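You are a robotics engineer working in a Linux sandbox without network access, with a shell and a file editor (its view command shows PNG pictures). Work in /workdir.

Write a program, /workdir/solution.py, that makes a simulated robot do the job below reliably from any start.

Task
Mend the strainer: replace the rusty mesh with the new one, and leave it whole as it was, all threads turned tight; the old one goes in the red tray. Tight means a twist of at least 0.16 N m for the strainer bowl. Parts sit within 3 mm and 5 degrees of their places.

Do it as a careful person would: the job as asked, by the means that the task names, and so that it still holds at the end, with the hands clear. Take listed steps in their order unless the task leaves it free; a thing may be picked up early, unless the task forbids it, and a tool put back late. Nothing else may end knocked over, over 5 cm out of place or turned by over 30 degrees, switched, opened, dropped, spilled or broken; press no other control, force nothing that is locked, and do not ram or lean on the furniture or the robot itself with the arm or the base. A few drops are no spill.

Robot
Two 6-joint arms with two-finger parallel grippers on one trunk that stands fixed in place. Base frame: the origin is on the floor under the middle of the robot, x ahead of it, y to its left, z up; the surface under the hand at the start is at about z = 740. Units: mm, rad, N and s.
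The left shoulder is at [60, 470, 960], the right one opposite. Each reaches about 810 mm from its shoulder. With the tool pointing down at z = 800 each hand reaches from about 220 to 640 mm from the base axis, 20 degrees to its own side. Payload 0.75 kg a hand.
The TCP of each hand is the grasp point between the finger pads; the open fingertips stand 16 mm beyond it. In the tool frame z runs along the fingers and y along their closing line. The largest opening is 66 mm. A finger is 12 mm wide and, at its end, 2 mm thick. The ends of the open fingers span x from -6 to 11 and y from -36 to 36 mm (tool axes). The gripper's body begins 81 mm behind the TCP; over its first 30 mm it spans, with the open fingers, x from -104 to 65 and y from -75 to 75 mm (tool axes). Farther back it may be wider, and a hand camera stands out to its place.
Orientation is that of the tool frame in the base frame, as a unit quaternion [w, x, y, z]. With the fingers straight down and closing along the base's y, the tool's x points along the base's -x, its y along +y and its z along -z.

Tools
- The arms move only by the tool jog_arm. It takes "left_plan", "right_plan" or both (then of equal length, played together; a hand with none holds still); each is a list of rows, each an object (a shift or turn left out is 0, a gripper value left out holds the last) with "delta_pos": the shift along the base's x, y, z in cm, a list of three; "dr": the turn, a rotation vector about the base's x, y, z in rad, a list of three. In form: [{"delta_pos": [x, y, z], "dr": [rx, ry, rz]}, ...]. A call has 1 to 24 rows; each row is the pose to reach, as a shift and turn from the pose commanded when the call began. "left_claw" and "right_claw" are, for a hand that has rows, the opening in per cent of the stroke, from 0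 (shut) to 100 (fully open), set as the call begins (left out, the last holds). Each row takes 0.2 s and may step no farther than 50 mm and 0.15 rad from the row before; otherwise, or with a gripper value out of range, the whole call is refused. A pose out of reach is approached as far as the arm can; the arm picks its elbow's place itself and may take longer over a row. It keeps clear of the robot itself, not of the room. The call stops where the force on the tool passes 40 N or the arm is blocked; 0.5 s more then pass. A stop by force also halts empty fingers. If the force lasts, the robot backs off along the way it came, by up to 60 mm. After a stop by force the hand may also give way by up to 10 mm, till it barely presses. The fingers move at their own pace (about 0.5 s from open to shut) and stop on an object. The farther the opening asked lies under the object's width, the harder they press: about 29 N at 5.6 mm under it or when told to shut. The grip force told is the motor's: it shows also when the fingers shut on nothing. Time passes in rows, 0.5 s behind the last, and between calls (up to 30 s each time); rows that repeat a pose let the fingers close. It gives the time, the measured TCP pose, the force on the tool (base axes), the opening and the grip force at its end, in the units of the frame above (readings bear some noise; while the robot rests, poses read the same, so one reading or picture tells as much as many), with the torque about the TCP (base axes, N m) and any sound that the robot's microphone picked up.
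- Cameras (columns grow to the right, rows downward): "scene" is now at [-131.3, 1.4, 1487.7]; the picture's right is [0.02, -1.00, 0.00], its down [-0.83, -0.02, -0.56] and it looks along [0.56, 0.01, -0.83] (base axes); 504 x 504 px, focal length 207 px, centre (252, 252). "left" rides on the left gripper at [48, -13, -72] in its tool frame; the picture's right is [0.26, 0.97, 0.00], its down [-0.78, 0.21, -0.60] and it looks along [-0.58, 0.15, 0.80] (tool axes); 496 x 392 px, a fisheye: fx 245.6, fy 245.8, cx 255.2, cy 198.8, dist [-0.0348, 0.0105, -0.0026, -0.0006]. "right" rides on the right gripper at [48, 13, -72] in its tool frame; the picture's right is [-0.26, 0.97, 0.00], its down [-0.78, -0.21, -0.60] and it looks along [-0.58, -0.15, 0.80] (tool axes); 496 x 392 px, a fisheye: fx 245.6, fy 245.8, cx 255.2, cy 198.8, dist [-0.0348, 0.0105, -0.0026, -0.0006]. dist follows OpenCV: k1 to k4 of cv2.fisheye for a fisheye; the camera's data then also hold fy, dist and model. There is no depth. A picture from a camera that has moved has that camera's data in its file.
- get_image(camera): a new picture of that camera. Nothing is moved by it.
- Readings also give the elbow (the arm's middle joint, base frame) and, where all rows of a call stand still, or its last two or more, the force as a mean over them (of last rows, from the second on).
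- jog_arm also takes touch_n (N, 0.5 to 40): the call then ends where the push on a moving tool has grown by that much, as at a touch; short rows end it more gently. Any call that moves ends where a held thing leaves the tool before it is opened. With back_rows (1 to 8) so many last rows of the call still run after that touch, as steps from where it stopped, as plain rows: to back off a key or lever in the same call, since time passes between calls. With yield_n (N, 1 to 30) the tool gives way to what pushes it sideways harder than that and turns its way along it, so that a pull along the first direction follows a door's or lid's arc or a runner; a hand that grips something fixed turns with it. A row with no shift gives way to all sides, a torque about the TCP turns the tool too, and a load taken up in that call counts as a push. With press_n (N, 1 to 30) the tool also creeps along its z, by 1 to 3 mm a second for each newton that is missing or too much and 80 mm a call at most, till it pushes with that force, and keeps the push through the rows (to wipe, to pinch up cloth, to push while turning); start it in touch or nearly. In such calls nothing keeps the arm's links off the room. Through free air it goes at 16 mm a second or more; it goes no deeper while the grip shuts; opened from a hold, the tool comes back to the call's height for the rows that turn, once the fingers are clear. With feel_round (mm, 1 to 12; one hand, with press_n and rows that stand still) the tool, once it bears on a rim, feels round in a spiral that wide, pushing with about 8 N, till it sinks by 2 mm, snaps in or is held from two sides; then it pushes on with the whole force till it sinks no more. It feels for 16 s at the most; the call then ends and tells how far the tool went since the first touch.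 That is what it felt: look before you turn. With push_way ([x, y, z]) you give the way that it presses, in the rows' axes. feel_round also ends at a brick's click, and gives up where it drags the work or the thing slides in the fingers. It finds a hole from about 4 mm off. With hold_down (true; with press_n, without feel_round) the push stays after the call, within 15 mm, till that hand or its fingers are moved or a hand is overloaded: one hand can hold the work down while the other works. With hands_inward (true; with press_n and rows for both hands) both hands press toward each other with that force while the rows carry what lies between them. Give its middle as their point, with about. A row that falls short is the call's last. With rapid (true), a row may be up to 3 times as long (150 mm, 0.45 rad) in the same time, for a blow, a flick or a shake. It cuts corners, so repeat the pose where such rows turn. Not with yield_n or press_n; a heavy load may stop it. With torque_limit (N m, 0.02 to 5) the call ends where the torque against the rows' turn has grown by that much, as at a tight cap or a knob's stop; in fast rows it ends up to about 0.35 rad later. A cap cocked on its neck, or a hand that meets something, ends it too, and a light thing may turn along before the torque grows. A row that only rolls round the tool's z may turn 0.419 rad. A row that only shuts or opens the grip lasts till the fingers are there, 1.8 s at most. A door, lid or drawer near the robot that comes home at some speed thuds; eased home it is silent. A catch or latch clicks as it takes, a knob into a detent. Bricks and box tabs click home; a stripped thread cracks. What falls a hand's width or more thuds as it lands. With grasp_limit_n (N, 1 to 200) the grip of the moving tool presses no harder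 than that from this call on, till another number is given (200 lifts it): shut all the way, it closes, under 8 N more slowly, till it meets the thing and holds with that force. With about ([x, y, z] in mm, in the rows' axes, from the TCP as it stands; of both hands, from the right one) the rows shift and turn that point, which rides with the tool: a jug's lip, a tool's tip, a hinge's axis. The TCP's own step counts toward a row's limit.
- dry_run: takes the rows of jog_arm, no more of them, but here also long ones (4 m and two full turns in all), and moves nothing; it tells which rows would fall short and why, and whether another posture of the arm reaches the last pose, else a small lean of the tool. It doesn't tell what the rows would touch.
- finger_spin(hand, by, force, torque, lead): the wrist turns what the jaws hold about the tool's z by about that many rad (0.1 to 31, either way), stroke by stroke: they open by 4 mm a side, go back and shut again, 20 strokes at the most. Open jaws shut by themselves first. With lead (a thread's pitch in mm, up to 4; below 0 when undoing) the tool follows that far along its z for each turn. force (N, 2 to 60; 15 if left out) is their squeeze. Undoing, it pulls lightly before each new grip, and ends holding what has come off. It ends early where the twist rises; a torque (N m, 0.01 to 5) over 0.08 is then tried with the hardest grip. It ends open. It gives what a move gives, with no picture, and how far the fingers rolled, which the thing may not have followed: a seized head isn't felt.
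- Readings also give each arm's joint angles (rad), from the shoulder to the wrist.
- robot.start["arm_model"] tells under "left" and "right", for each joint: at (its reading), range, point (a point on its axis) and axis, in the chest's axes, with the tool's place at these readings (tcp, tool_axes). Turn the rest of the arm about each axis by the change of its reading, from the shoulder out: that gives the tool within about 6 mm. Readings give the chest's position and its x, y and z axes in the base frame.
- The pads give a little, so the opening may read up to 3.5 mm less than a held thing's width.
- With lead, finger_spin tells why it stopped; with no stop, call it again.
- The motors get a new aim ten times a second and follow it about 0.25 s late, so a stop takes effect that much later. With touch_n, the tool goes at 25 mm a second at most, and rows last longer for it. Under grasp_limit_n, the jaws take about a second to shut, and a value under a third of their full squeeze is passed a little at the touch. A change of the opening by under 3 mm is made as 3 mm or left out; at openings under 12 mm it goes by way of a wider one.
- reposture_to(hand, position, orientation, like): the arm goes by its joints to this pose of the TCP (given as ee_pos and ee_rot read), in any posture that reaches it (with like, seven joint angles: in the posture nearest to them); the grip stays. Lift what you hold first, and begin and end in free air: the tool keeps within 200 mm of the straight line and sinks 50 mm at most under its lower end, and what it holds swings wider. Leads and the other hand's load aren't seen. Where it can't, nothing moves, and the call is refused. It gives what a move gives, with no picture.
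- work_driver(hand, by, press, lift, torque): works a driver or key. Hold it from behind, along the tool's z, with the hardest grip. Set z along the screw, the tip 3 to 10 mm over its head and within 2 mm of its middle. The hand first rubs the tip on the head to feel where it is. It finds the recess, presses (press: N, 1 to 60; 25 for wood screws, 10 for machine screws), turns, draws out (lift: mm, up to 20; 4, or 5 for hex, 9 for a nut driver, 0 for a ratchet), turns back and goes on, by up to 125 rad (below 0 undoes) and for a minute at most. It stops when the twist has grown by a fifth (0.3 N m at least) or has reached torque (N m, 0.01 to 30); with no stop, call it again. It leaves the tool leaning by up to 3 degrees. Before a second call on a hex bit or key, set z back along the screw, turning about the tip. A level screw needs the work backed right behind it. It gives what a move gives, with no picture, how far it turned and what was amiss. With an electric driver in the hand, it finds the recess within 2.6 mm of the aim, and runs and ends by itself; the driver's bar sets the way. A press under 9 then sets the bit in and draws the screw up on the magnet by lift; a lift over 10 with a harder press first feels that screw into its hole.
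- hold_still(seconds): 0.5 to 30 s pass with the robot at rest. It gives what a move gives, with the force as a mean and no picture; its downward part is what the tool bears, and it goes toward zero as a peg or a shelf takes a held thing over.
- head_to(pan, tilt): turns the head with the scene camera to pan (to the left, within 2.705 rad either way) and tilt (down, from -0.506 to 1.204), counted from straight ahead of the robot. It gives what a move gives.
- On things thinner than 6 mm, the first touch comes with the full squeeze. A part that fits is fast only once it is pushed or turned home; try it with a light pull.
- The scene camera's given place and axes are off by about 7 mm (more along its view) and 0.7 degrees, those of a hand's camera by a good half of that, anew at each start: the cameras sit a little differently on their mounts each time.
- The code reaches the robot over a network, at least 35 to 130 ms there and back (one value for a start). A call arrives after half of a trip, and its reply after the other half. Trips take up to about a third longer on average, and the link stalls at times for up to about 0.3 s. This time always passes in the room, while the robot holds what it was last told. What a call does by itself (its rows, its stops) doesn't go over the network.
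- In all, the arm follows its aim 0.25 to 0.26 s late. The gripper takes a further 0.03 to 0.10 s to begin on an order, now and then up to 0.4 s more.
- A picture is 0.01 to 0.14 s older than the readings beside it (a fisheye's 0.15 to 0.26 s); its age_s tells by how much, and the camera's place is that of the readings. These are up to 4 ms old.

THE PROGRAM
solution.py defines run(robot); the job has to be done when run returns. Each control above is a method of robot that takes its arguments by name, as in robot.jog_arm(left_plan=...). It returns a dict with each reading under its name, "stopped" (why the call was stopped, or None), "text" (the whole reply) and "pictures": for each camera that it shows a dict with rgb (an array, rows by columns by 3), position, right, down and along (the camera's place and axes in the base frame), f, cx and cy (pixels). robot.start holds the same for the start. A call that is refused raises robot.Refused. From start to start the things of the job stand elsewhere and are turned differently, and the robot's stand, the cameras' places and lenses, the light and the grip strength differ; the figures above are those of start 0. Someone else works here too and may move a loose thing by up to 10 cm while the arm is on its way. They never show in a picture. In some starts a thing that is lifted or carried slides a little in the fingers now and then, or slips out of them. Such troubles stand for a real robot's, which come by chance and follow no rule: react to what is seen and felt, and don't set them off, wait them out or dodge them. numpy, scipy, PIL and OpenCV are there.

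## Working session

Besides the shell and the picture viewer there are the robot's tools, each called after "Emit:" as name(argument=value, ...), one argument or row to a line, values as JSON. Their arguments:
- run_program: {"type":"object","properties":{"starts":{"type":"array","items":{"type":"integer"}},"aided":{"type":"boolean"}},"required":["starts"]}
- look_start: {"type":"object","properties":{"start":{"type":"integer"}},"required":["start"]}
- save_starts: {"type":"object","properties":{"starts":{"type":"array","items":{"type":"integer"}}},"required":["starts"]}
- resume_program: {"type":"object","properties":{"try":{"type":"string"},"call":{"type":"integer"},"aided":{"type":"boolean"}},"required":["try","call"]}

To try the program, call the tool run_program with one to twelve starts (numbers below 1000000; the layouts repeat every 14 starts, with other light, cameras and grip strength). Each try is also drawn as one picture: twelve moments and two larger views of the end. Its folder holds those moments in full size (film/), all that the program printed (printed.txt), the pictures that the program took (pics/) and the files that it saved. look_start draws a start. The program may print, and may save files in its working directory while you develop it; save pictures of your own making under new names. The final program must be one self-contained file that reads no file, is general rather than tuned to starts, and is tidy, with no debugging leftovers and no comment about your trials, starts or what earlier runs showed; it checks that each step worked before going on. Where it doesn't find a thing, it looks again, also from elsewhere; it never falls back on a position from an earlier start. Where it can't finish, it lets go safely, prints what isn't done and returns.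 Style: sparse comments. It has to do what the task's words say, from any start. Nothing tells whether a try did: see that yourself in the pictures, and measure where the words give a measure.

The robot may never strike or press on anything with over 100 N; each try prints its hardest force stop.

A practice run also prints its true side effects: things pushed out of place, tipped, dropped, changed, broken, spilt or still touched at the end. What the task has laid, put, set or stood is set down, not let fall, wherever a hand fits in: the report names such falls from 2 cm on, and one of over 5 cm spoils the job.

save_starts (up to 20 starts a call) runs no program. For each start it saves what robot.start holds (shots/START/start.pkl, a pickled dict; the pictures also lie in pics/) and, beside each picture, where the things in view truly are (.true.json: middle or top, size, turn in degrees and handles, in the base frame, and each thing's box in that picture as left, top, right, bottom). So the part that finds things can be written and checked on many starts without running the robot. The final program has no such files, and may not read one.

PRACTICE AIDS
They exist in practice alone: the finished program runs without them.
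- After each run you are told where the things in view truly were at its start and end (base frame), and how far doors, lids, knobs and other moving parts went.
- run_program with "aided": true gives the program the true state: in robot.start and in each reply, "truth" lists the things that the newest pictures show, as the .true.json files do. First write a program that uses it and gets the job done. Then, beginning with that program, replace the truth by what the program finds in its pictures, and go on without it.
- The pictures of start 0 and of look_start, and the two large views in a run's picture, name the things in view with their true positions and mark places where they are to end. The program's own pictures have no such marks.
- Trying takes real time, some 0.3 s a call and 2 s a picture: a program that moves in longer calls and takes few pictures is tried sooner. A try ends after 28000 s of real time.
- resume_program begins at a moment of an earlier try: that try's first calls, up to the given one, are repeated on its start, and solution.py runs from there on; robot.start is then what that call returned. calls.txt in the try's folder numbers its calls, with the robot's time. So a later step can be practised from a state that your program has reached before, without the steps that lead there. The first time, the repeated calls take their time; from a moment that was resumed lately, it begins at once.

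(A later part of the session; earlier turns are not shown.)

```bash
cd /workdir && cat src/10_geometry.py src/30_shapes.py src/40_arm.py
```

```text
"""Mend the strainer: take it apart, swap the rusty mesh for the new one, rebuild it."""
import copy
import math

import cv2
import numpy as np
from scipy.spatial.transform import Rotation

X, Y, Z = np.eye(3)
TABLE = 740.0


class Trouble(Exception):
    """A step did not work."""


class Stopped(Trouble):
    """A move ended early."""


def turn(vector):
    return Rotation.from_rotvec(vector).as_matrix()


def turn_of(R):
    return Rotation.from_matrix(R).as_rotvec()


def unit(v):
    return v / (np.linalg.norm(v, axis=-1, keepdims=True) + 1e-12)


def heading(yaw):
    return np.array([math.cos(yaw), math.sin(yaw), 0.0])


def bearing(v):
    return math.atan2(v[1], v[0])


def wrap(angle, period=2 * math.pi):
    return (angle + period / 2) % period - period / 2


def between(a, b):
    """The least turn that takes direction a to direction b, as a rotation vector."""
    axis = np.cross(a, b)
    return unit(axis) * math.atan2(np.linalg.norm(axis), a @ b)


def pose(p=(0, 0, 0), R=np.eye(3)):
    T = np.eye(4)
    T[:3, :3], T[:3, 3] = R, p
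    return T


def inverse(T):
    return pose(-T[:3, :3].T @ T[:3, 3], T[:3, :3].T)


def apply(T, points):
    return np.asarray(points, float) @ T[:3, :3].T + T[:3, 3]


def shifted(T, step):
    return pose(step) @ T


def attitude(yaw, tilt=0.0):
    """Tool axes: fingers down, then swung outward by tilt toward the heading yaw."""
    return turn(yaw * Z) @ turn(-tilt * Y) @ np.diag([-1.0, 1.0, -1.0])


def aligned(T, axis=Z):
    """T, turned the least way that lays its z along axis."""
    return pose(T[:3, 3], turn(between(T[:3, 2], axis)) @ T[:3, :3])


def flat(v):
    return math.hypot(v[0], v[1])


# ---------------------------------------------------------------- the things (mm, from each one's foot)

def rectangle(a, b, z, x=0.0):
    return np.array([[x + a, b, z], [x - a, b, z], [x - a, -b, z], [x + a, -b, z]], float)


def octagon(r, z):
    return np.array([r * heading(k * math.pi / 4) + z * Z for k in range(8)])


def box(low, high):
    return np.array(low, float), np.array(high, float)


def on_axis(z0, z1):
    return np.outer(np.linspace(z0, z1, 8), Z)


def standing(period=0.0):
    """Poses upright on the table, through one period of the thing's turn."""
    return [pose(TABLE * Z, turn(yaw * Z)) for yaw in np.arange(0, period + 0.01, 0.2)]


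def lying(radius, pitch=0.0, period=2 * math.pi):
    """Poses on its side, with the thing's x pointing up."""
    return [pose((TABLE + radius) * Z, turn(yaw * Z) @ turn((pitch - math.pi / 2) * Y))
            for yaw in np.arange(0, period, math.pi / 8)]


class Thing:
    """marks: points that show its tint; rests: the ways in which it can rest on the table."""

    def __init__(self, name, shape, tint, marks, rests, radius, height, turns=(0.0,), spin=1e-3):
        self.name, self.shape, self.tint, self.marks, self.rests = name, shape, tint, marks, rests
        self.radius, self.height, self.turns, self.spin = radius, height, turns, spin
        self.T, self.lost = None, False


class Part(Thing):
    """A part of the strainer.

    seat, loose, entry, clear: its foot's height on the head when home, when only set on,
    where it begins to fit, and when free.
    level: that height now, while it is on the head.
    hold: the height on it that the fingertips reach down to; width: its width there.
    """

    def __init__(self, *thing, seat, loose, entry, clear, hold, width, snaps=False, **options):
        super().__init__(*thing, **options)
        self.seat, self.loose, self.entry, self.clear = seat, loose, entry, clear
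        self.level, self.hold, self.width, self.snaps = seat, hold, width, snaps

    @property
    def upright(self):
        return self.T[2, 2] > 0.9

    @property
    def middle(self):
        return apply(self.T, self.height / 2 * Z)


SEAT = 58.0
BODY = Shape(rims=[(31, SEAT), (31, 24.5)], walls=[(31, 24.5, SEAT)],
             rings=[rectangle(84.6, 59.5, 16), rectangle(85, 60, 0),
                    rectangle(6.1, 21, 51, 46.7), rectangle(6.1, 21, 51, -46.7)],
             boxes=[box((-84.6, -59.5, 0), (84.6, 59.5, 16)), box((-58, -9, 28), (58, 9, 46)),
                    box((56, -13, 24), (75, 13, 50)), box((-75, -13, 24), (-56, 13, 50)),
                    box((40.6, -21, 0), (52.8, 21, 51)), box((-52.8, -21, 0), (-40.6, 21, 51))])
BARE = BODY.carrying(Shape(rims=[(20.8, SEAT), (20.1, 67), (11, 68.3), (3.96, 119)],
                           walls=[(11, SEAT, 68.3), (3.96, 68.3, 119)], glass=[(20.1, SEAT, 67)]))
TUBE = Shape(rims=[(15, 52.3), (11.55, 52.3), (15, 0)], walls=[(14.4, 0, 52.3)])
HAT = Shape(rims=[(15.05, 4.2), (15.05, 0), (8.7, 4.2), (8.3, 17)], walls=[(15.05, 0, 4.2), (8.7, 4.2, 16)])
JAR = Shape(rims=[(25, 74.3), (25, 12), (25, 0)], walls=[(15, 79.4, 93), (22.5, 0.5, 73)], glass=[(25, 0, 74.3)],
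            rings=[octagon(16.3, 93), octagon(16.3, 79.4)])
SLEEVE = Shape(rims=[(29, 0), (29, 97.5), (27, 101), (10.4, 101), (10.3, 116)],
               walls=[(29, 0, 97.5), (10.4, 101, 115)], boxes=[box((-19, -19, 90), (19, 19, 101))])
DISH = Shape(rings=[rectangle(65, 55, 30), rectangle(61, 51, 30)])


def mesh(name):
    return Part(name, TUBE, anything, on_axis(10, 52), standing() + lying(15, period=math.pi), 15, 52.3,
                seat=SEAT, loose=SEAT, entry=68.3, clear=119, hold=34, width=28.8)


def keeper():
    return Part("keeper", HAT, red, on_axis(3, 14), standing() + lying(13.5, -0.47), 15, 17,
                seat=110.3, loose=111.3, entry=119, clear=119, hold=8.5, width=16.8, snaps=True)


def bowl():
    return Part("bowl", JAR, dark, on_axis(82, 91), standing(0.7) + lying(25), 25, 93, turns=(-0.26, 0, 0.26),
                spin=0.15, seat=SEAT, loose=64.5, entry=67, clear=128, hold=50, width=48.8)


def cover():
    return Part("cover", SLEEVE, blue, np.r_[on_axis(20, 95), octagon(18, 101)], standing() + lying(29), 29, 116,
                seat=SEAT, loose=59, entry=132.3, clear=151, hold=106, width=20.4, snaps=True)


def tray():
    return Thing("tray", DISH, red, np.r_[rectangle(45, 35, 18), rectangle(25, 20, 18)], standing(math.pi),
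                 85, 30, spin=0.15)


def head(stack):
    """The head as it looks with these parts on it."""
    shape, top, tint, marks = BARE, 119, anything, on_axis(30, 90)
    for part in stack:
        top = max(top, part.level + part.height)
        if part.shape is SLEEVE:
            shape, tint, marks = BODY.carrying(SLEEVE, part.level), blue, part.marks + SEAT * Z
        elif part.shape is JAR:
            shape = BODY.carrying(Shape(JAR.rims[:1], JAR.walls, JAR.glass), part.level)
        else:
            shape = shape.carrying(part.shape, part.level)
    return Thing("head", shape, tint, marks, standing(math.pi), 104, top, spin=0.1)


# ---------------------------------------------------------------- the arms

TIP = np.array([3.0, 0, 16])
HAND = np.array([[x, y, z] for x in np.linspace(-104, 65, 8) for y in np.linspace(-75, 75, 7) for z in (-81, -111)]
                + [[70, y, -60] for y in (-30, 0, 30)] + [[x, y, -170] for x in (-45, 45) for y in (-45, 0, 45)])
FINGERS = np.array([[x, side * y, z] for side in (-1, 1) for x, y, z in ((3, 30, 16), (12, 42, -10), (-23, 45, -45))])


class Link:
    """The robot, with its newest readings and the sounds heard since they were last cleared."""

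    def __init__(self, robot):
        self.robot, self.readings, self.sounds = robot, dict(robot.start), ""

    def call(self, name, **arguments):
        try:
            reply = getattr(self.robot, name)(**arguments)
        except self.robot.Refused as refusal:
            raise Trouble(f"{name} was refused: {refusal}") from None
        self.readings.update(reply)
        self.sounds += str(reply.get("heard") or "")
        return reply

    def picture(self, camera):
        return self.call("get_image", camera=camera)["pictures"][camera]


class Arm:
    """One arm, moved in joint terms so that the play in its joints can be led."""

    JOINTS = [0, 1, 3, 4, 5, 6]
    PLAY = np.array([2.4, 11.3, 6.8, 2.6, 2.8, 1.7]) * 1e-3
    STIFFNESS = np.array([230, 230, 230, 150, 150, 9]) * 1e3
    SAG = 4.4e-5
    STROKE = 66.0

    def __init__(self, link, side):
        self.link, self.side = link, side
        start = link.readings
        model = start["arm_model"][side]
        chest = np.array(start["chest position"], float)
        self.home = np.array(model["at"])[self.JOINTS]
        self.limits = np.array(model["range"])[self.JOINTS]
        self.pivots = np.array(model["point"])[self.JOINTS] + chest
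        self.axes = unit(np.array(model["axis"], float)[self.JOINTS])
        u, _, v = np.linalg.svd(np.array(model["tool_axes"]).T)
        self.home_tool = pose(np.array(model["tcp"]) + chest, u @ v)
        along = self.home_tool[:3, 2]
        self.axes[5], self.pivots[5] = np.sign(self.axes[5] @ along) * along, self.home_tool[:3, 3]
        self.shoulder = self.pivots[1]
        self.hand_length = np.linalg.norm(self.home_tool[:3, 3] - self.pivots[4])
        self.upper = np.linalg.norm(self.pivots[2] - self.pivots[1])
        self.fore = np.linalg.norm(self.pivots[4] - self.pivots[2])
        self.bias, self.offset, self.trim = np.zeros(6), np.zeros(3), np.zeros(6)
        self.aim = self.hung(self.q)
        self.held = self.grasp = None
        self.mount = inverse(self.reading()) @ View.given(start["pictures"][side])

    def forward(self, q):
        T, axes, pivots = np.eye(4), [], []
        for axis, pivot, R in zip(self.axes, self.pivots, turn(self.axes * (q - self.home)[:, None])):
            axes.append(T[:3, :3] @ axis)
            pivots.append(apply(T, pivot))
            T = T @ pose(pivot - R @ pivot, R)
        T = T @ self.home_tool
        return T, np.r_[np.cross(axes, T[:3, 3] - np.array(pivots)).T, np.array(axes).T]

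    def solve(self, goal, q):
        """Joint angles near q for a tool pose, or None."""
        scale = np.array([1, 1, 1, 200, 200, 200.0])
        for _ in range(30):
            T, J = self.forward(q)
            miss = np.r_[goal[:3, 3] - T[:3, 3], turn_of(goal[:3, :3] @ T[:3, :3].T)] * scale
            if np.abs(miss).max() < 0.02:
                return q
            J = J * scale[:, None]
            step = np.linalg.solve(J.T @ J + 4 * np.eye(6), J.T @ miss)
            q = q + step / max(1, np.abs(step).max() / 0.4)
        return None

    def reading(self):
        w, x, y, z = self.link.readings[self.side + "_ee_rot"]
        return pose(self.link.readings[self.side + "_ee_pos"], Rotation.from_quat([x, y, z, w]).as_matrix())

    @property
    def q(self):
        coarse = np.array(self.link.readings[self.side + "_joint angles"])[self.JOINTS]
        fine = self.solve(self.reading(), coarse)
        return coarse if fine is None else fine

    def tool_at(self, q):
        return shifted(self.forward(q + self.bias)[0], self.offset)

    @property
    def tool(self):
        return self.tool_at(self.q)

    @property
    def width(self):
        return self.link.readings[self.side + "_grip_width"]

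    def outward(self, p):
        return bearing(p - self.shoulder)

    def wrist(self, T):
        """The wrist's place from the shoulder."""
        return T[:3, 3] - self.hand_length * T[:3, 2] - self.offset - self.shoulder

    def slack(self, T):
        """How much farther the wrist could be from the shoulder."""
        bend = self.limits[2, 0] + self.bias[2]
        return math.hypot(self.upper + self.fore * math.cos(bend), self.fore * math.sin(bend)) - np.linalg.norm(self.wrist(T))

    def comfort(self, T):
        """1 where the arm is not stretched, straight at the wrist or at its own stand; below 0 where it cannot work."""
        wrist = self.wrist(T)
        far = np.linalg.norm(wrist)
        opening = math.acos(np.clip((far ** 2 + self.fore ** 2 - self.upper ** 2) / (2 * far * self.fore), -1, 1))
        pitch = math.atan2(wrist[2], flat(wrist)) - opening
        bend = np.linalg.norm(between(math.cos(pitch) * heading(bearing(wrist)) + math.sin(pitch) * Z, T[:3, 2]))
        body = apply(T, HAND)
        ahead = (body[:, 0] - np.interp(body[:, 2], [825, 865], [168, 140])).min()
        return min(1.0, (self.slack(T) - 8) / 20, (bend - 0.15) / 0.25, (1.95 - bend) / 0.2, (far - 170) / 40, ahead / 20)

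    def in_reach(self, T):
        """T, drawn toward the shoulder if it is too far."""
        while self.slack(T) < 10 and flat(self.wrist(T)) > 100:
            T = shifted(T, -3 * heading(bearing(self.wrist(T))))
        return T

    def calibrate(self, sightings):
        """Fit the joints' errors to sightings (joint readings, pose in the camera) of one upright thing."""
        spread = np.array([0.015, 0.02, 0.025, 0.045, 0.03, 0.03, 6, 6, 12, 1e3, 1e3])
        weights = np.array([1, 1, 1, 100, 100])
        x = np.zeros(11)
        for _ in range(4):
            rows, misses = [np.diag(1 / spread)], [-x / spread]
            for q, seen in sightings:
                T, J = self.forward(q + x[:6])
                thing = T @ self.mount @ seen
                point, axis = apply(thing, 100 * Z), thing[:3, 2]
                row = np.zeros((5, 11))
                row[:3, :6] = J[:3] + np.cross(J[3:].T, point - T[:3, 3]).T
                row[3:, :6] = np.cross(J[3:].T, axis).T[:2]
                row[:3, 6:9], row[:2, 9:] = np.eye(3), -np.eye(2)
                rows.append(row * weights[:, None])
                misses.append(np.r_[np.r_[x[9:], TABLE + 100] - point - x[6:9], -axis[:2]] * weights)
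            x += np.linalg.lstsq(np.concatenate(rows), np.concatenate(misses), rcond=None)[0]
        self.bias, self.offset = x[:6], x[6:9]
        return np.abs(misses[1:]).max()

    def route(self, goals, step=30.0):
        """Joint readings along straight lines through the goals; None if out of reach or the wrist would flip."""
        q = self.q + self.bias
        T, path = self.forward(q)[0], []
        for goal in goals:
            goal = shifted(goal, -self.offset)
            shift, twist = goal[:3, 3] - T[:3, 3], turn_of(goal[:3, :3] @ T[:3, :3].T)
            n = max(1, math.ceil(np.linalg.norm(shift) / step), math.ceil(np.linalg.norm(twist) / 0.1))
            for k in range(1, n + 1):
                q = self.solve(pose(T[:3, 3] + shift * k / n, turn(twist * k / n) @ T[:3, :3]), q)
                if q is None or q[4] < 0.1 or np.any(np.clip(q - self.bias, *self.limits.T) != q - self.bias):
                    return None
                path.append(q - self.bias)
            T = goal
        return path

    def hung(self, q):
        """The aim at which the joints hang at q, amid their play."""
        return q + self.trim + np.array([0, self.SAG * self.forward(q)[1][2, 1], 0, 0, 0, 0])

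    def send(self, aims, **options):
        """Command a series of joint aims."""
        rows = [self.forward(self.aim)[0]]
        for T in (self.forward(aim)[0] for aim in aims):
            last = rows[-1]
            shift, twist = T[:3, 3] - last[:3, 3], turn_of(T[:3, :3] @ last[:3, :3].T)
            rolls = np.linalg.norm(shift) < 1e-3 and np.linalg.norm(np.cross(twist, T[:3, 2])) < 1e-4
            n = max(1, math.ceil(np.linalg.norm(shift) / 48),
                    math.ceil(np.linalg.norm(twist) / (0.41 if rolls else 0.14)))
            rows += [pose(last[:3, 3] + shift * k / n, turn(twist * k / n) @ last[:3, :3]) for k in range(1, n + 1)]
        for first in range(0, len(rows) - 1, 24):
            base = rows[first]
            plan = [{"delta_pos": ((T[:3, 3] - base[:3, 3]) / 10).tolist(),
                     "dr": turn_of(T[:3, :3] @ base[:3, :3].T).tolist()} for T in rows[first + 1:first + 25]]
            reply = self.link.call("jog_arm", **{self.side + "_plan": plan}, **options)
            if reply["stopped"]:
                self.aim = (self.q + self.hung(self.q)) / 2
                raise Stopped(f"the {self.side} arm was stopped: {reply['stopped']}")
            if "out of reach" in reply["text"]:
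                self.aim = self.hung(self.q)
                if np.linalg.norm((self.forward(self.aim)[0] - rows[-1])[:3, 3]) > 20:
                    raise Stopped(f"the {self.side} arm fell short")
                return
        self.aim = aims[-1]

    def follow(self, path, free=True):
        """Run through joint readings, each joint led by its play in the way it has to go.

        After a move in free air, what is missed is taken into the trim.
        """
        q = self.q
        moving = np.abs(np.array(path) - q).max(0) > 7e-4
        path = [np.where(moving, goal, q) for goal in path]
        last = path[-1] - (path[-2] if len(path) > 1 else q)
        if np.abs(last).max() > 0.02:
            path[-1:] = [path[-1] - 0.35 * last, path[-1] - 0.08 * last, path[-1]]
        lead, aims = self.aim - self.hung(q), []
        for goal in path:
            way = np.clip((goal - q) / 3e-4, -1, 1)
            new = np.clip(lead + np.abs(way) * (np.sign(way) * self.PLAY - lead), -self.PLAY, self.PLAY)
            if not aims and np.abs(new - lead).max() > 0.006:
                aims.append(self.hung(q) + new)
            q, lead = goal, new
            aims.append(self.hung(q) + lead)
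        self.send(aims + aims[-1:] * 2)
        if free:
            miss = np.clip(q - self.q, -0.025, 0.025)
            self.trim += miss - 0.5 * np.clip(miss, -0.005, 0.005)

    def move(self, goal, step=12.0, free=True):
        path = self.route([goal], step)
        if path is None:
            raise Trouble(f"the {self.side} arm cannot reach {np.round(goal[:3, 3])}")
        self.follow(path, free)

    def miss(self, goal, point=(0, 0, 0)):
        return apply(goal, point) - apply(self.tool, point)

    def relax(self):
        """Aim at where the joints are, so that they push neither way."""
        self.send([self.hung(self.q)])

    def push(self, force):
        """Bear on what the hand touches with this force, and no more to the sides than need be."""
        q = self.q
        torque = self.forward(q)[1][:3].T @ force
        aim = self.hung(q) + torque / self.STIFFNESS + self.PLAY * np.clip(torque / 300, -1, 1)
        self.send([aim] * 3)

    def roll(self, by, pace=0.4):
        """Turn the hand about its own axis; gives the twist that then works against it."""
        n = max(1, math.ceil(abs(by) / pace))
        self.send([self.aim + np.eye(6)[5] * by * k / n for k in range(1, n + 1)])
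        return math.copysign(1, by) * self.link.readings[self.side + "_moment"][2]

    def grip(self, width):
        claw = float(np.clip(100 * width / self.STROKE, 0, 100))
        self.link.call("jog_arm", **{self.side + "_plan": [{}, {}], self.side + "_claw": claw})

    def spans(self, part):
        return abs(self.width - part.width) < 4

    def view(self, picture, q):
        view = View(picture, self.tool_at(q) @ self.mount)
        mask_fingers(view, self.tool_at(q), self.width)
        return view

    def look(self):
        return self.view(self.link.picture(self.side), self.q)
```

```bash
cd /workdir && cat src/50_bench.py src/dev_proxy.py src/x1.py tools/p.sh
```

```text
# ---------------------------------------------------------------- looking and moving about

SEEN, SURE = 0.45, 0.55


def hand_pose(point, yaw, tilt, axis=Z, tip=TIP):
    R = turn(between(Z, axis)) @ attitude(yaw, tilt)
    return pose(point - R @ tip, R)


def facing(T):
    """The heading toward which the hand at T looks."""
    return bearing(np.cross(T[:3, 1], Z))


def at_height(p, z):
    return np.array([p[0], p[1], z])


def note(*what):
    pass


class Bench:
    """What is on the table, and the ways to look at it and to move among it."""

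    def __init__(self, robot):
        self.link = Link(robot)
        self.arms = self.right, self.left = Arm(self.link, "right"), Arm(self.link, "left")
        self.cover, self.bowl, self.keeper = cover(), bowl(), keeper()
        self.old, self.new = mesh("rusty mesh"), mesh("new mesh")
        self.parts = [self.old, self.new, self.keeper, self.bowl, self.cover]
        self.stack = [self.old, self.keeper, self.bowl, self.cover]
        self.tray = tray()
        self.H = self.ground = None
        self.surveyed = False

    def loose_parts(self, but=None):
        """The parts that are known to rest on the table."""
        busy = self.stack + [arm.held for arm in self.arms] + [but]
        return [part for part in self.parts if part.T is not None and not part.lost and part not in busy]

    def obstacles(self, but=None):
        """Upright drums (place, radius, top) round all that stands on the table."""
        if self.H is None:
            return []
        drums = [(self.H[:3, 3], 31, TABLE + head(self.stack).height), (self.H[:3, 3], 60, TABLE + SEAT)]
        for x in (-60, 60):
            drums += [(apply(self.H, x * X), 22, TABLE + 52)]
            drums += [(apply(self.H, [0.9 * x, y, 0]), 42, TABLE + 16) for y in (-30, 30)]
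        for thing in [self.tray] + self.loose_parts(but):
            ends = apply(thing.T, [[0, 0, 0], [0, 0, thing.height]])
            lean = flat(thing.T[:3, 2])
            drums.append((ends.mean(0), thing.radius + lean * thing.height / 2, ends[:, 2].max() + lean * thing.radius))
        return drums

    def clearance(self, T, but=None):
        """The gap between the hand at T and everything else."""
        body = apply(T, HAND)
        points = np.r_[body, apply(T, FINGERS)]
        gaps = [np.maximum(np.hypot(*(points - place)[:, :2].T) - radius, points[:, 2] - top).min()
                for place, radius, top in self.obstacles(but)]
        return min(gaps + [body[:, 2].min() - TABLE])

    def way(self, arm, goal):
        """A route to a tool pose over whatever stands between, or None."""
        start = arm.tool
        line = np.linspace(start[:3, 3], goal[:3, 3], 20)
        tops = [top for place, radius, top in self.obstacles() if np.hypot(*(line - place)[:, :2].T).min() < radius + 110]
        floor = 15 + max(tops + [TABLE + (200 if self.H is None else 62)])
        points = np.r_[HAND, FINGERS]
        if arm.held:
            points = np.r_[points, apply(arm.grasp, octagon(arm.held.radius, 0))]

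        def raised(T):
            return arm.in_reach(shifted(T, max(0, floor - apply(T, points)[:, 2].min()) * Z))

        def plumb(T, yaw):
            return raised(pose(T[:3, 3], attitude(yaw)))

        midway = pose(line[10])
        for stops in ([], [plumb(start, facing(start)), plumb(midway, arm.outward(line[10])), plumb(goal, facing(goal))]):
            path = arm.route([raised(start), *stops, raised(goal), goal], 36)
            if path:
                return path
        return None

    def go(self, arm, goal):
        path = self.way(arm, goal)
        if path is None:
            raise Trouble(f"the {arm.side} arm has no way to {np.round(goal[:3, 3])}")
        arm.follow(path)

    def rest(self, arm):
        place = np.array([arm.shoulder[0] + 300, 0.8 * arm.shoulder[1], TABLE + 250])
        if np.linalg.norm(arm.tool[:3, 3] - place) > 60:
            self.go(arm, hand_pose(place, arm.outward(place), 0))

    def travel(self, arm, goal):
        self.rest(self.left if arm is self.right else self.right)
        self.go(arm, goal)

    def survey(self):
        """Find the strainer, the tray and the bare table with the scene camera."""
        for arm in self.arms:
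            self.rest(arm)
        for pan, tilt in ((0, 1.0), (-0.3, 0.85), (0.3, 1.15)):
            self.link.call("head_to", pan=pan, tilt=tilt)
            view = View(self.link.picture("scene"))
            fits = [search(view, thing, lambda p: (np.abs(p[:, 0] - 420) < 280) & (np.abs(p[:, 1]) < 600))
                    for thing in (head(self.stack), self.tray)]
            note("survey", *[(fit.p, fit.score) for fit in fits])
            if min(fit.score for fit in fits) > SURE:
                self.H, self.tray.T = (aligned(shifted(fit.T, (TABLE - fit.p[2]) * Z)) for fit in fits)
                self.ground = Ground(view, [(self.H[:3, 3], 104), (self.tray.T[:3, 3], self.tray.radius)])
                self.surveyed = True
                return
        raise Trouble("the strainer and the tray are not both in sight")

    def calibrate(self, arm):
        """Learn the hand camera's place and the joints' errors from four views of the strainer."""
        strainer = head(self.stack)
        top = apply(self.H, strainer.height * Z)
        arm.grip(arm.STROKE)
        shots = []
        for swing, tilt, back, up in ((0, 0.1, 130, 25), (0.9, 0.2, 70, 35), (-0.9, 0.2, 70, 35), (0, 0.3, 40, 30)):
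            yaw = arm.outward(top) + swing
            self.travel(arm, arm.in_reach(hand_pose(top - back * heading(yaw) + up * Z, yaw, tilt)))
            shots.append((self.link.picture(arm.side), arm.q))
        arm.mount = find_mount([picture for picture, _ in shots], arm.mount, arm.width)[0]
        sightings = []
        for picture, q in shots:
            view = arm.view(picture, q)
            fit = track(view, strainer, self.H, 35, lean=0.06)
            note("view", fit.p, fit.score)
            if fit.score > SURE:
                sightings.append((q, inverse(view.T) @ fit.T))
        if len(sightings) < 3 or arm.calibrate(sightings) > 6:
            self.surveyed = False
            raise Trouble(f"the {arm.side} hand's views of the strainer do not agree")
        q, seen = sightings[-1]
        found = aligned(arm.tool_at(q) @ arm.mount @ seen)
        apart = at_height((self.H - found)[:3, 3], 0)
        arm.offset, self.H = arm.offset + apart, shifted(found, apart)
        note("calibrated", arm.bias * 1e3, arm.offset, found[:3, 3])

    def see_head(self, view, blockers=()):
        strainer = head(self.stack)
        for radius in (8, 30, 130):
            fit = track(view, strainer, aligned(self.H), radius, blockers, lean=0.015)
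            if fit.score > SURE:
                break
        note("head", fit.p, fit.axis * 57.3, fit.score, radius)
        if fit.score < SEEN:
            self.surveyed = False
            raise Trouble("the strainer is not where it was")
        self.H = fit.T
        return fit.T

    def see_tray(self, view, blockers=()):
        fit = track(view, self.tray, aligned(self.tray.T), 35, blockers, lean=0.02)
        note("tray", fit.p, fit.score)
        if fit.score < SURE:
            self.surveyed = False
            raise Trouble("the tray is not where it was")
        self.tray.T = fit.T

    def see_part(self, view, part):
        """The pose of a part that is on the head or about where it was on the table."""
        if part in self.stack:
            part.T = self.see_head(view) @ pose(part.level * Z)
            return part.T
        for radius in (7, 22):
            fit = track(view.of(part), part, aligned(part.T) if part.upright else part.T, radius,
                        lean=0.02 if part.upright else 0.08)
            if fit.score > 0.6:
                break
        note(part.name, fit.p, fit.axis * 57.3, fit.score, fit.weakest)
        if fit.weakest < SEEN:
            part.lost = True
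            raise Trouble(f"the {part.name} is not where it was")
        part.T = fit.T
        return fit.T

    def see_held(self, arm, view):
        """Measure how the part sits in the fingers."""
        part, local = arm.held, view.of(arm.held).within(arm.tool)
        if not arm.spans(part):
            raise Trouble(f"the {part.name} is no longer in the fingers")
        spread, fits = [0.04, 0.04, part.spin, 3, 1.5, 3], []
        for slide, swing in ((0, 0), (0, 0.07), (0, -0.07), (-3, 0), (4, 0), (8, 0), (0, 0.2), (0, -0.2), (4, 0.15), (4, -0.15)):
            guess = pose(TIP + slide * Z, turn(swing * Y)) @ shifted(arm.grasp, -TIP)
            for yaw in part.turns if not fits else (0,):
                fits.append(refine(local, part.shape, guess @ pose(R=turn(yaw * Z)), spread, blur=5))
                fits[-1].score -= 0.02 * bool(slide or swing)
        fit = refine(local, part.shape, max(fits, key=lambda fit: fit.score).T, spread, blur=1.3)
        note("held", fit.p, fit.axis * 57.3, fit.score)
        if fit.score > 0.4:
            arm.grasp = fit.T
        part.T = arm.tool @ arm.grasp
        return part.T

    def look_down(self, post, back, up):
        """A picture of a place on the table, by the hand on its side."""
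        arm = self.left if post[1] > 0 else self.right
        yaw = arm.outward(post)
        tops = [top + 20 for place, radius, top in self.obstacles() if flat(place - post) < radius + back + 110]
        arm.grip(arm.STROKE)
        self.travel(arm, arm.in_reach(hand_pose(at_height(post - back * heading(yaw), max(tops + [TABLE + up])), yaw, 0)))
        return arm.look()

    def locate(self, part):
        """Look for a part on the table, first near where it was, then from farther and farther off."""
        posts = [np.array([x, y, TABLE]) for y in (230, 60, -230, -420) for x in (360, 500)]
        if part.T is not None:
            posts = [part.middle] + sorted(posts, key=lambda post: flat(post - part.middle))

        def allowed(places):
            free = (places[:, 0] > self.ground.front) & (np.hypot(*(places - post[:2]).T) < 280)
            for other in [self.H] + [other.T for other in self.loose_parts(part)]:
                free &= np.hypot(*(places - other[:2, 3]).T) > 45
            return free & (np.min([np.hypot(*(places - arm.shoulder[:2]).T) for arm in self.arms], 0) < 720)

        for post in posts:
            for back, up in ((90, 170), (50, 110), (70, 120)):
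                fit = search(self.look_down(post, back, up), part, allowed, [(head(self.stack).shape, self.H)])
                note("search", part.name, post, fit.p, fit.axis, fit.score)
                if fit.score < 0.5:
                    break
                post, before = apply(fit.T, part.height / 2 * Z), post
                if up < 170 and flat(post - before) < 20 and fit.score > SURE:
                    part.T, part.lost = fit.T, False
                    return
        raise Trouble(f"the {part.name} is nowhere in sight")


# ======== dev only ========
import pickle, time, traceback
np.set_printoptions(precision=1, suppress=True, linewidth=200)
RESUME = None
class Proxy:
    def __init__(s, robot):
        s._r = robot; s.start = robot.start; s.Refused = robot.Refused; s.truth = {}; s.base = 0; s.clock = 0
        s.log = [('start', s.pack(s.start))]; s._note(s.start)
    def pack(s, r):
        r = dict(r); r['pictures'] = {k: {**p, 'rgb': cv2.imencode('.png', np.asarray(p['rgb']))[1]} for k, p in (r.get('pictures') or {}).items()}
        return r
    def _note(s, r):
        for t in r.get('truth') or []: s.truth[t['name']] = t
        s.clock = r.get('clock', s.clock)
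    def __getattr__(s, name):
        f = getattr(s._r, name)
        def g(**kw):
            snap = JOB and copy.deepcopy(snapshot(JOB, True))
            r = f(**kw); s._note(r); p = s.pack(r); p['_snap'] = snap; p['_call'] = (name, kw); s.log.append((name, p))
            if name == 'get_image' and JOB and kw['camera'] != 'scene':
                a = getattr(JOB, kw['camera'])
                p['_arm'] = dict(tool=a.tool, mount=a.mount, width=a.width, grasp=a.grasp, held=a.held and a.held.name, H=JOB.H, stack=[x.name for x in JOB.stack], parts={x.name: x.T for x in JOB.parts}, side=kw['camera'])
            extra = {k: v for k, v in r.items() if v and k != 'pictures' and any(w in k for w in ('sound', 'stopped', 'heard'))} if name != 'get_image' else {}
            if extra: note('!!', {k: v for k, v in extra.items() if k in ('stopped', 'heard')})
            return r
        return g
    @property
    def n(s): return s.base + len(s.log) - 1
    def save(s): pickle.dump(s.log, open('log.pkl', 'wb'))
def fmt(x):
    if isinstance(x, (float, np.floating)): return '%.3g' % x if abs(x) < 100 else '%.1f' % x
    if isinstance(x, (tuple, list)): return '(' + ' '.join(map(fmt, x)) + ')'
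    return str(x)
JOB = PROXY = None
import builtins
def note(*a):
    with open('notes.txt', 'a') as f: builtins.print(f'[{PROXY.n} {PROXY.clock:.0f}s]', *map(fmt, a), file=f)
def print(*a): note('>>>', *a); builtins.print(f'[{PROXY.n}]', ' '.join(map(str, a))[:130])
def tr(*names): note('TRUE', *[(n, t['centre'], t['yaw'], t['tilt']) for n, t in PROXY.truth.items() if any(k in n for k in names) and 'centre' in t])
def snapshot(job, light=False):
    nm = lambda v: ('@', v.name) if isinstance(v, Thing) else [nm(x) for x in v] if isinstance(v, list) else v
    things = {t.name: {k: getattr(t, k) for k in ('T', 'lost', 'level') if hasattr(t, k)} for t in job.parts + [job.tray]}
    arms = {a.side: {k: nm(v) for k, v in vars(a).items() if k != 'link'} for a in (job.left, job.right)}
    own = {k: nm(v) for k, v in vars(job).items() if not isinstance(v, (Thing, Arm, Link, Ground)) and k not in ('parts', 'arms')}
    if light: return dict(things=things, arms=arms, own=own)
    return dict(things=things, arms=arms, own=own, ground=job.ground and vars(job.ground), readings={k: v for k, v in job.link.readings.items() if k not in ('pictures', 'truth')}, start=FIRST)
def restore(job, S):
    by = {t.name: t for t in job.parts + [job.tray]}
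    un = lambda v: by[v[1]] if isinstance(v, tuple) and len(v) == 2 and isinstance(v[0], str) and v[0] == '@' else [un(x) for x in v] if isinstance(v, list) else v
    for n, d in S['things'].items(): vars(by[n]).update(d)
    for n, d in S['arms'].items(): vars(getattr(job, n)).update({k: un(v) for k, v in d.items()})
    vars(job).update({k: un(v) for k, v in S['own'].items()}); job.link.readings.update(S['readings'])
    if S['ground']: job.ground = Ground.__new__(Ground); vars(job.ground).update(S['ground'])
def mark(tag):
    pickle.dump(snapshot(JOB), open(f'ck_{PROXY.n}.pkl', 'wb')); note('=====', tag)
def run(robot):
    global JOB, PROXY, FIRST
    PROXY = Proxy(robot); S = None
    FIRST = {**robot.start, 'pictures': {k: {**p, 'rgb': None} for k, p in robot.start.get('pictures', {}).items()}}
    if RESUME:
        import glob
        d = f'/workdir/runs/{RESUME[0]}'; cks = sorted(int(f.split('_')[-1][:-4]) for f in glob.glob(d + '/ck_*.pkl')); ck = max(c for c in cks if c <= RESUME[1])
        S = pickle.load(open(f'{d}/ck_{ck}.pkl', 'rb')); PROXY.start = FIRST = S['start']; PROXY.base = RESUME[1]
        if ck != RESUME[1]:
            L = pickle.load(open(d + '/log.pkl', 'rb')); k = RESUME[1] - cks[0]
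            for n, r in L[1:k + 1]: S['readings'].update({a: b for a, b in r.items() if a not in ('pictures', 'truth') and a[0] != '_'})
            S.update(L[k + 1][1].get('_snap') or {}); del L
    JOB = Job(PROXY)
    if S: restore(JOB, S)
    try: body(JOB)
    finally: PROXY.save()
def body(job):
    steps = job.steps()
    for k in range(getattr(job, 'done', 0), len(steps)):
        job.done = k; mark(steps[k][0])
        if not job.attempt(*steps[k]): job.give_up(); print('NOT DONE', steps[k][0]); return
        tr('head')
    job.done = len(steps); mark('end')
RESUME=('025_start0',139)
def body(job):
    a=job.right; a.aim=a.hung(a.q); job.stack=[job.old,job.keeper,job.bowl]; job.bowl.level=64.5
    def st(t): note(t,a.tool[:3,3],a.q[5],a.width); tr('head','bowl')
    def undo(n=4):
        for k in range(n):
            tw=a.roll(-.05,.05); note('undo',tw)
            if tw>.4: break
        st('after undo'); a.relax()
    job.reach_for_bowl(); job.grip_bowl(0); st('gripped')
    undo(6)
    G=a.tool; a.move(shifted(G,6*Z),3,free=False); st('lifted'); a.move(G,3,free=False); st('lowered')
    undo(6)
    a.move(shifted(G,8*Z),3,free=False); st('lifted'); a.relax(); a.grip(66); st('dropped'); a.move(G,3); job.grip_bowl(0); st('gripped')
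    a.push(-4*Z); undo(6)
    a.push(4*Z); st('pulling'); undo(6)
    a.move(G,3,free=False); a.push(-3*Z); note('on',a.roll(.3,.1)); st('turned on .3'); undo(12)
    a.move(shifted(G,6*Z),3,free=False); st('lifted'); a.move(G,3,free=False); st('lowered')
    a.push(-3*Z); note('on',a.roll(1.,.1)); st('turned on 1'); note(a.roll(-.8,.1)); undo(12)
    a.move(shifted(G,6*Z),3,free=False); st('lifted'); a.move(G,3,free=False); st('lowered')
#!/bin/sh
# usage: p.sh run [from-line]
grep -v -E '\] (head|align|held|view|screw|TRUE|down|press|pull) ' /workdir/runs/$1/notes.txt | tail -n +${2:-1}
```

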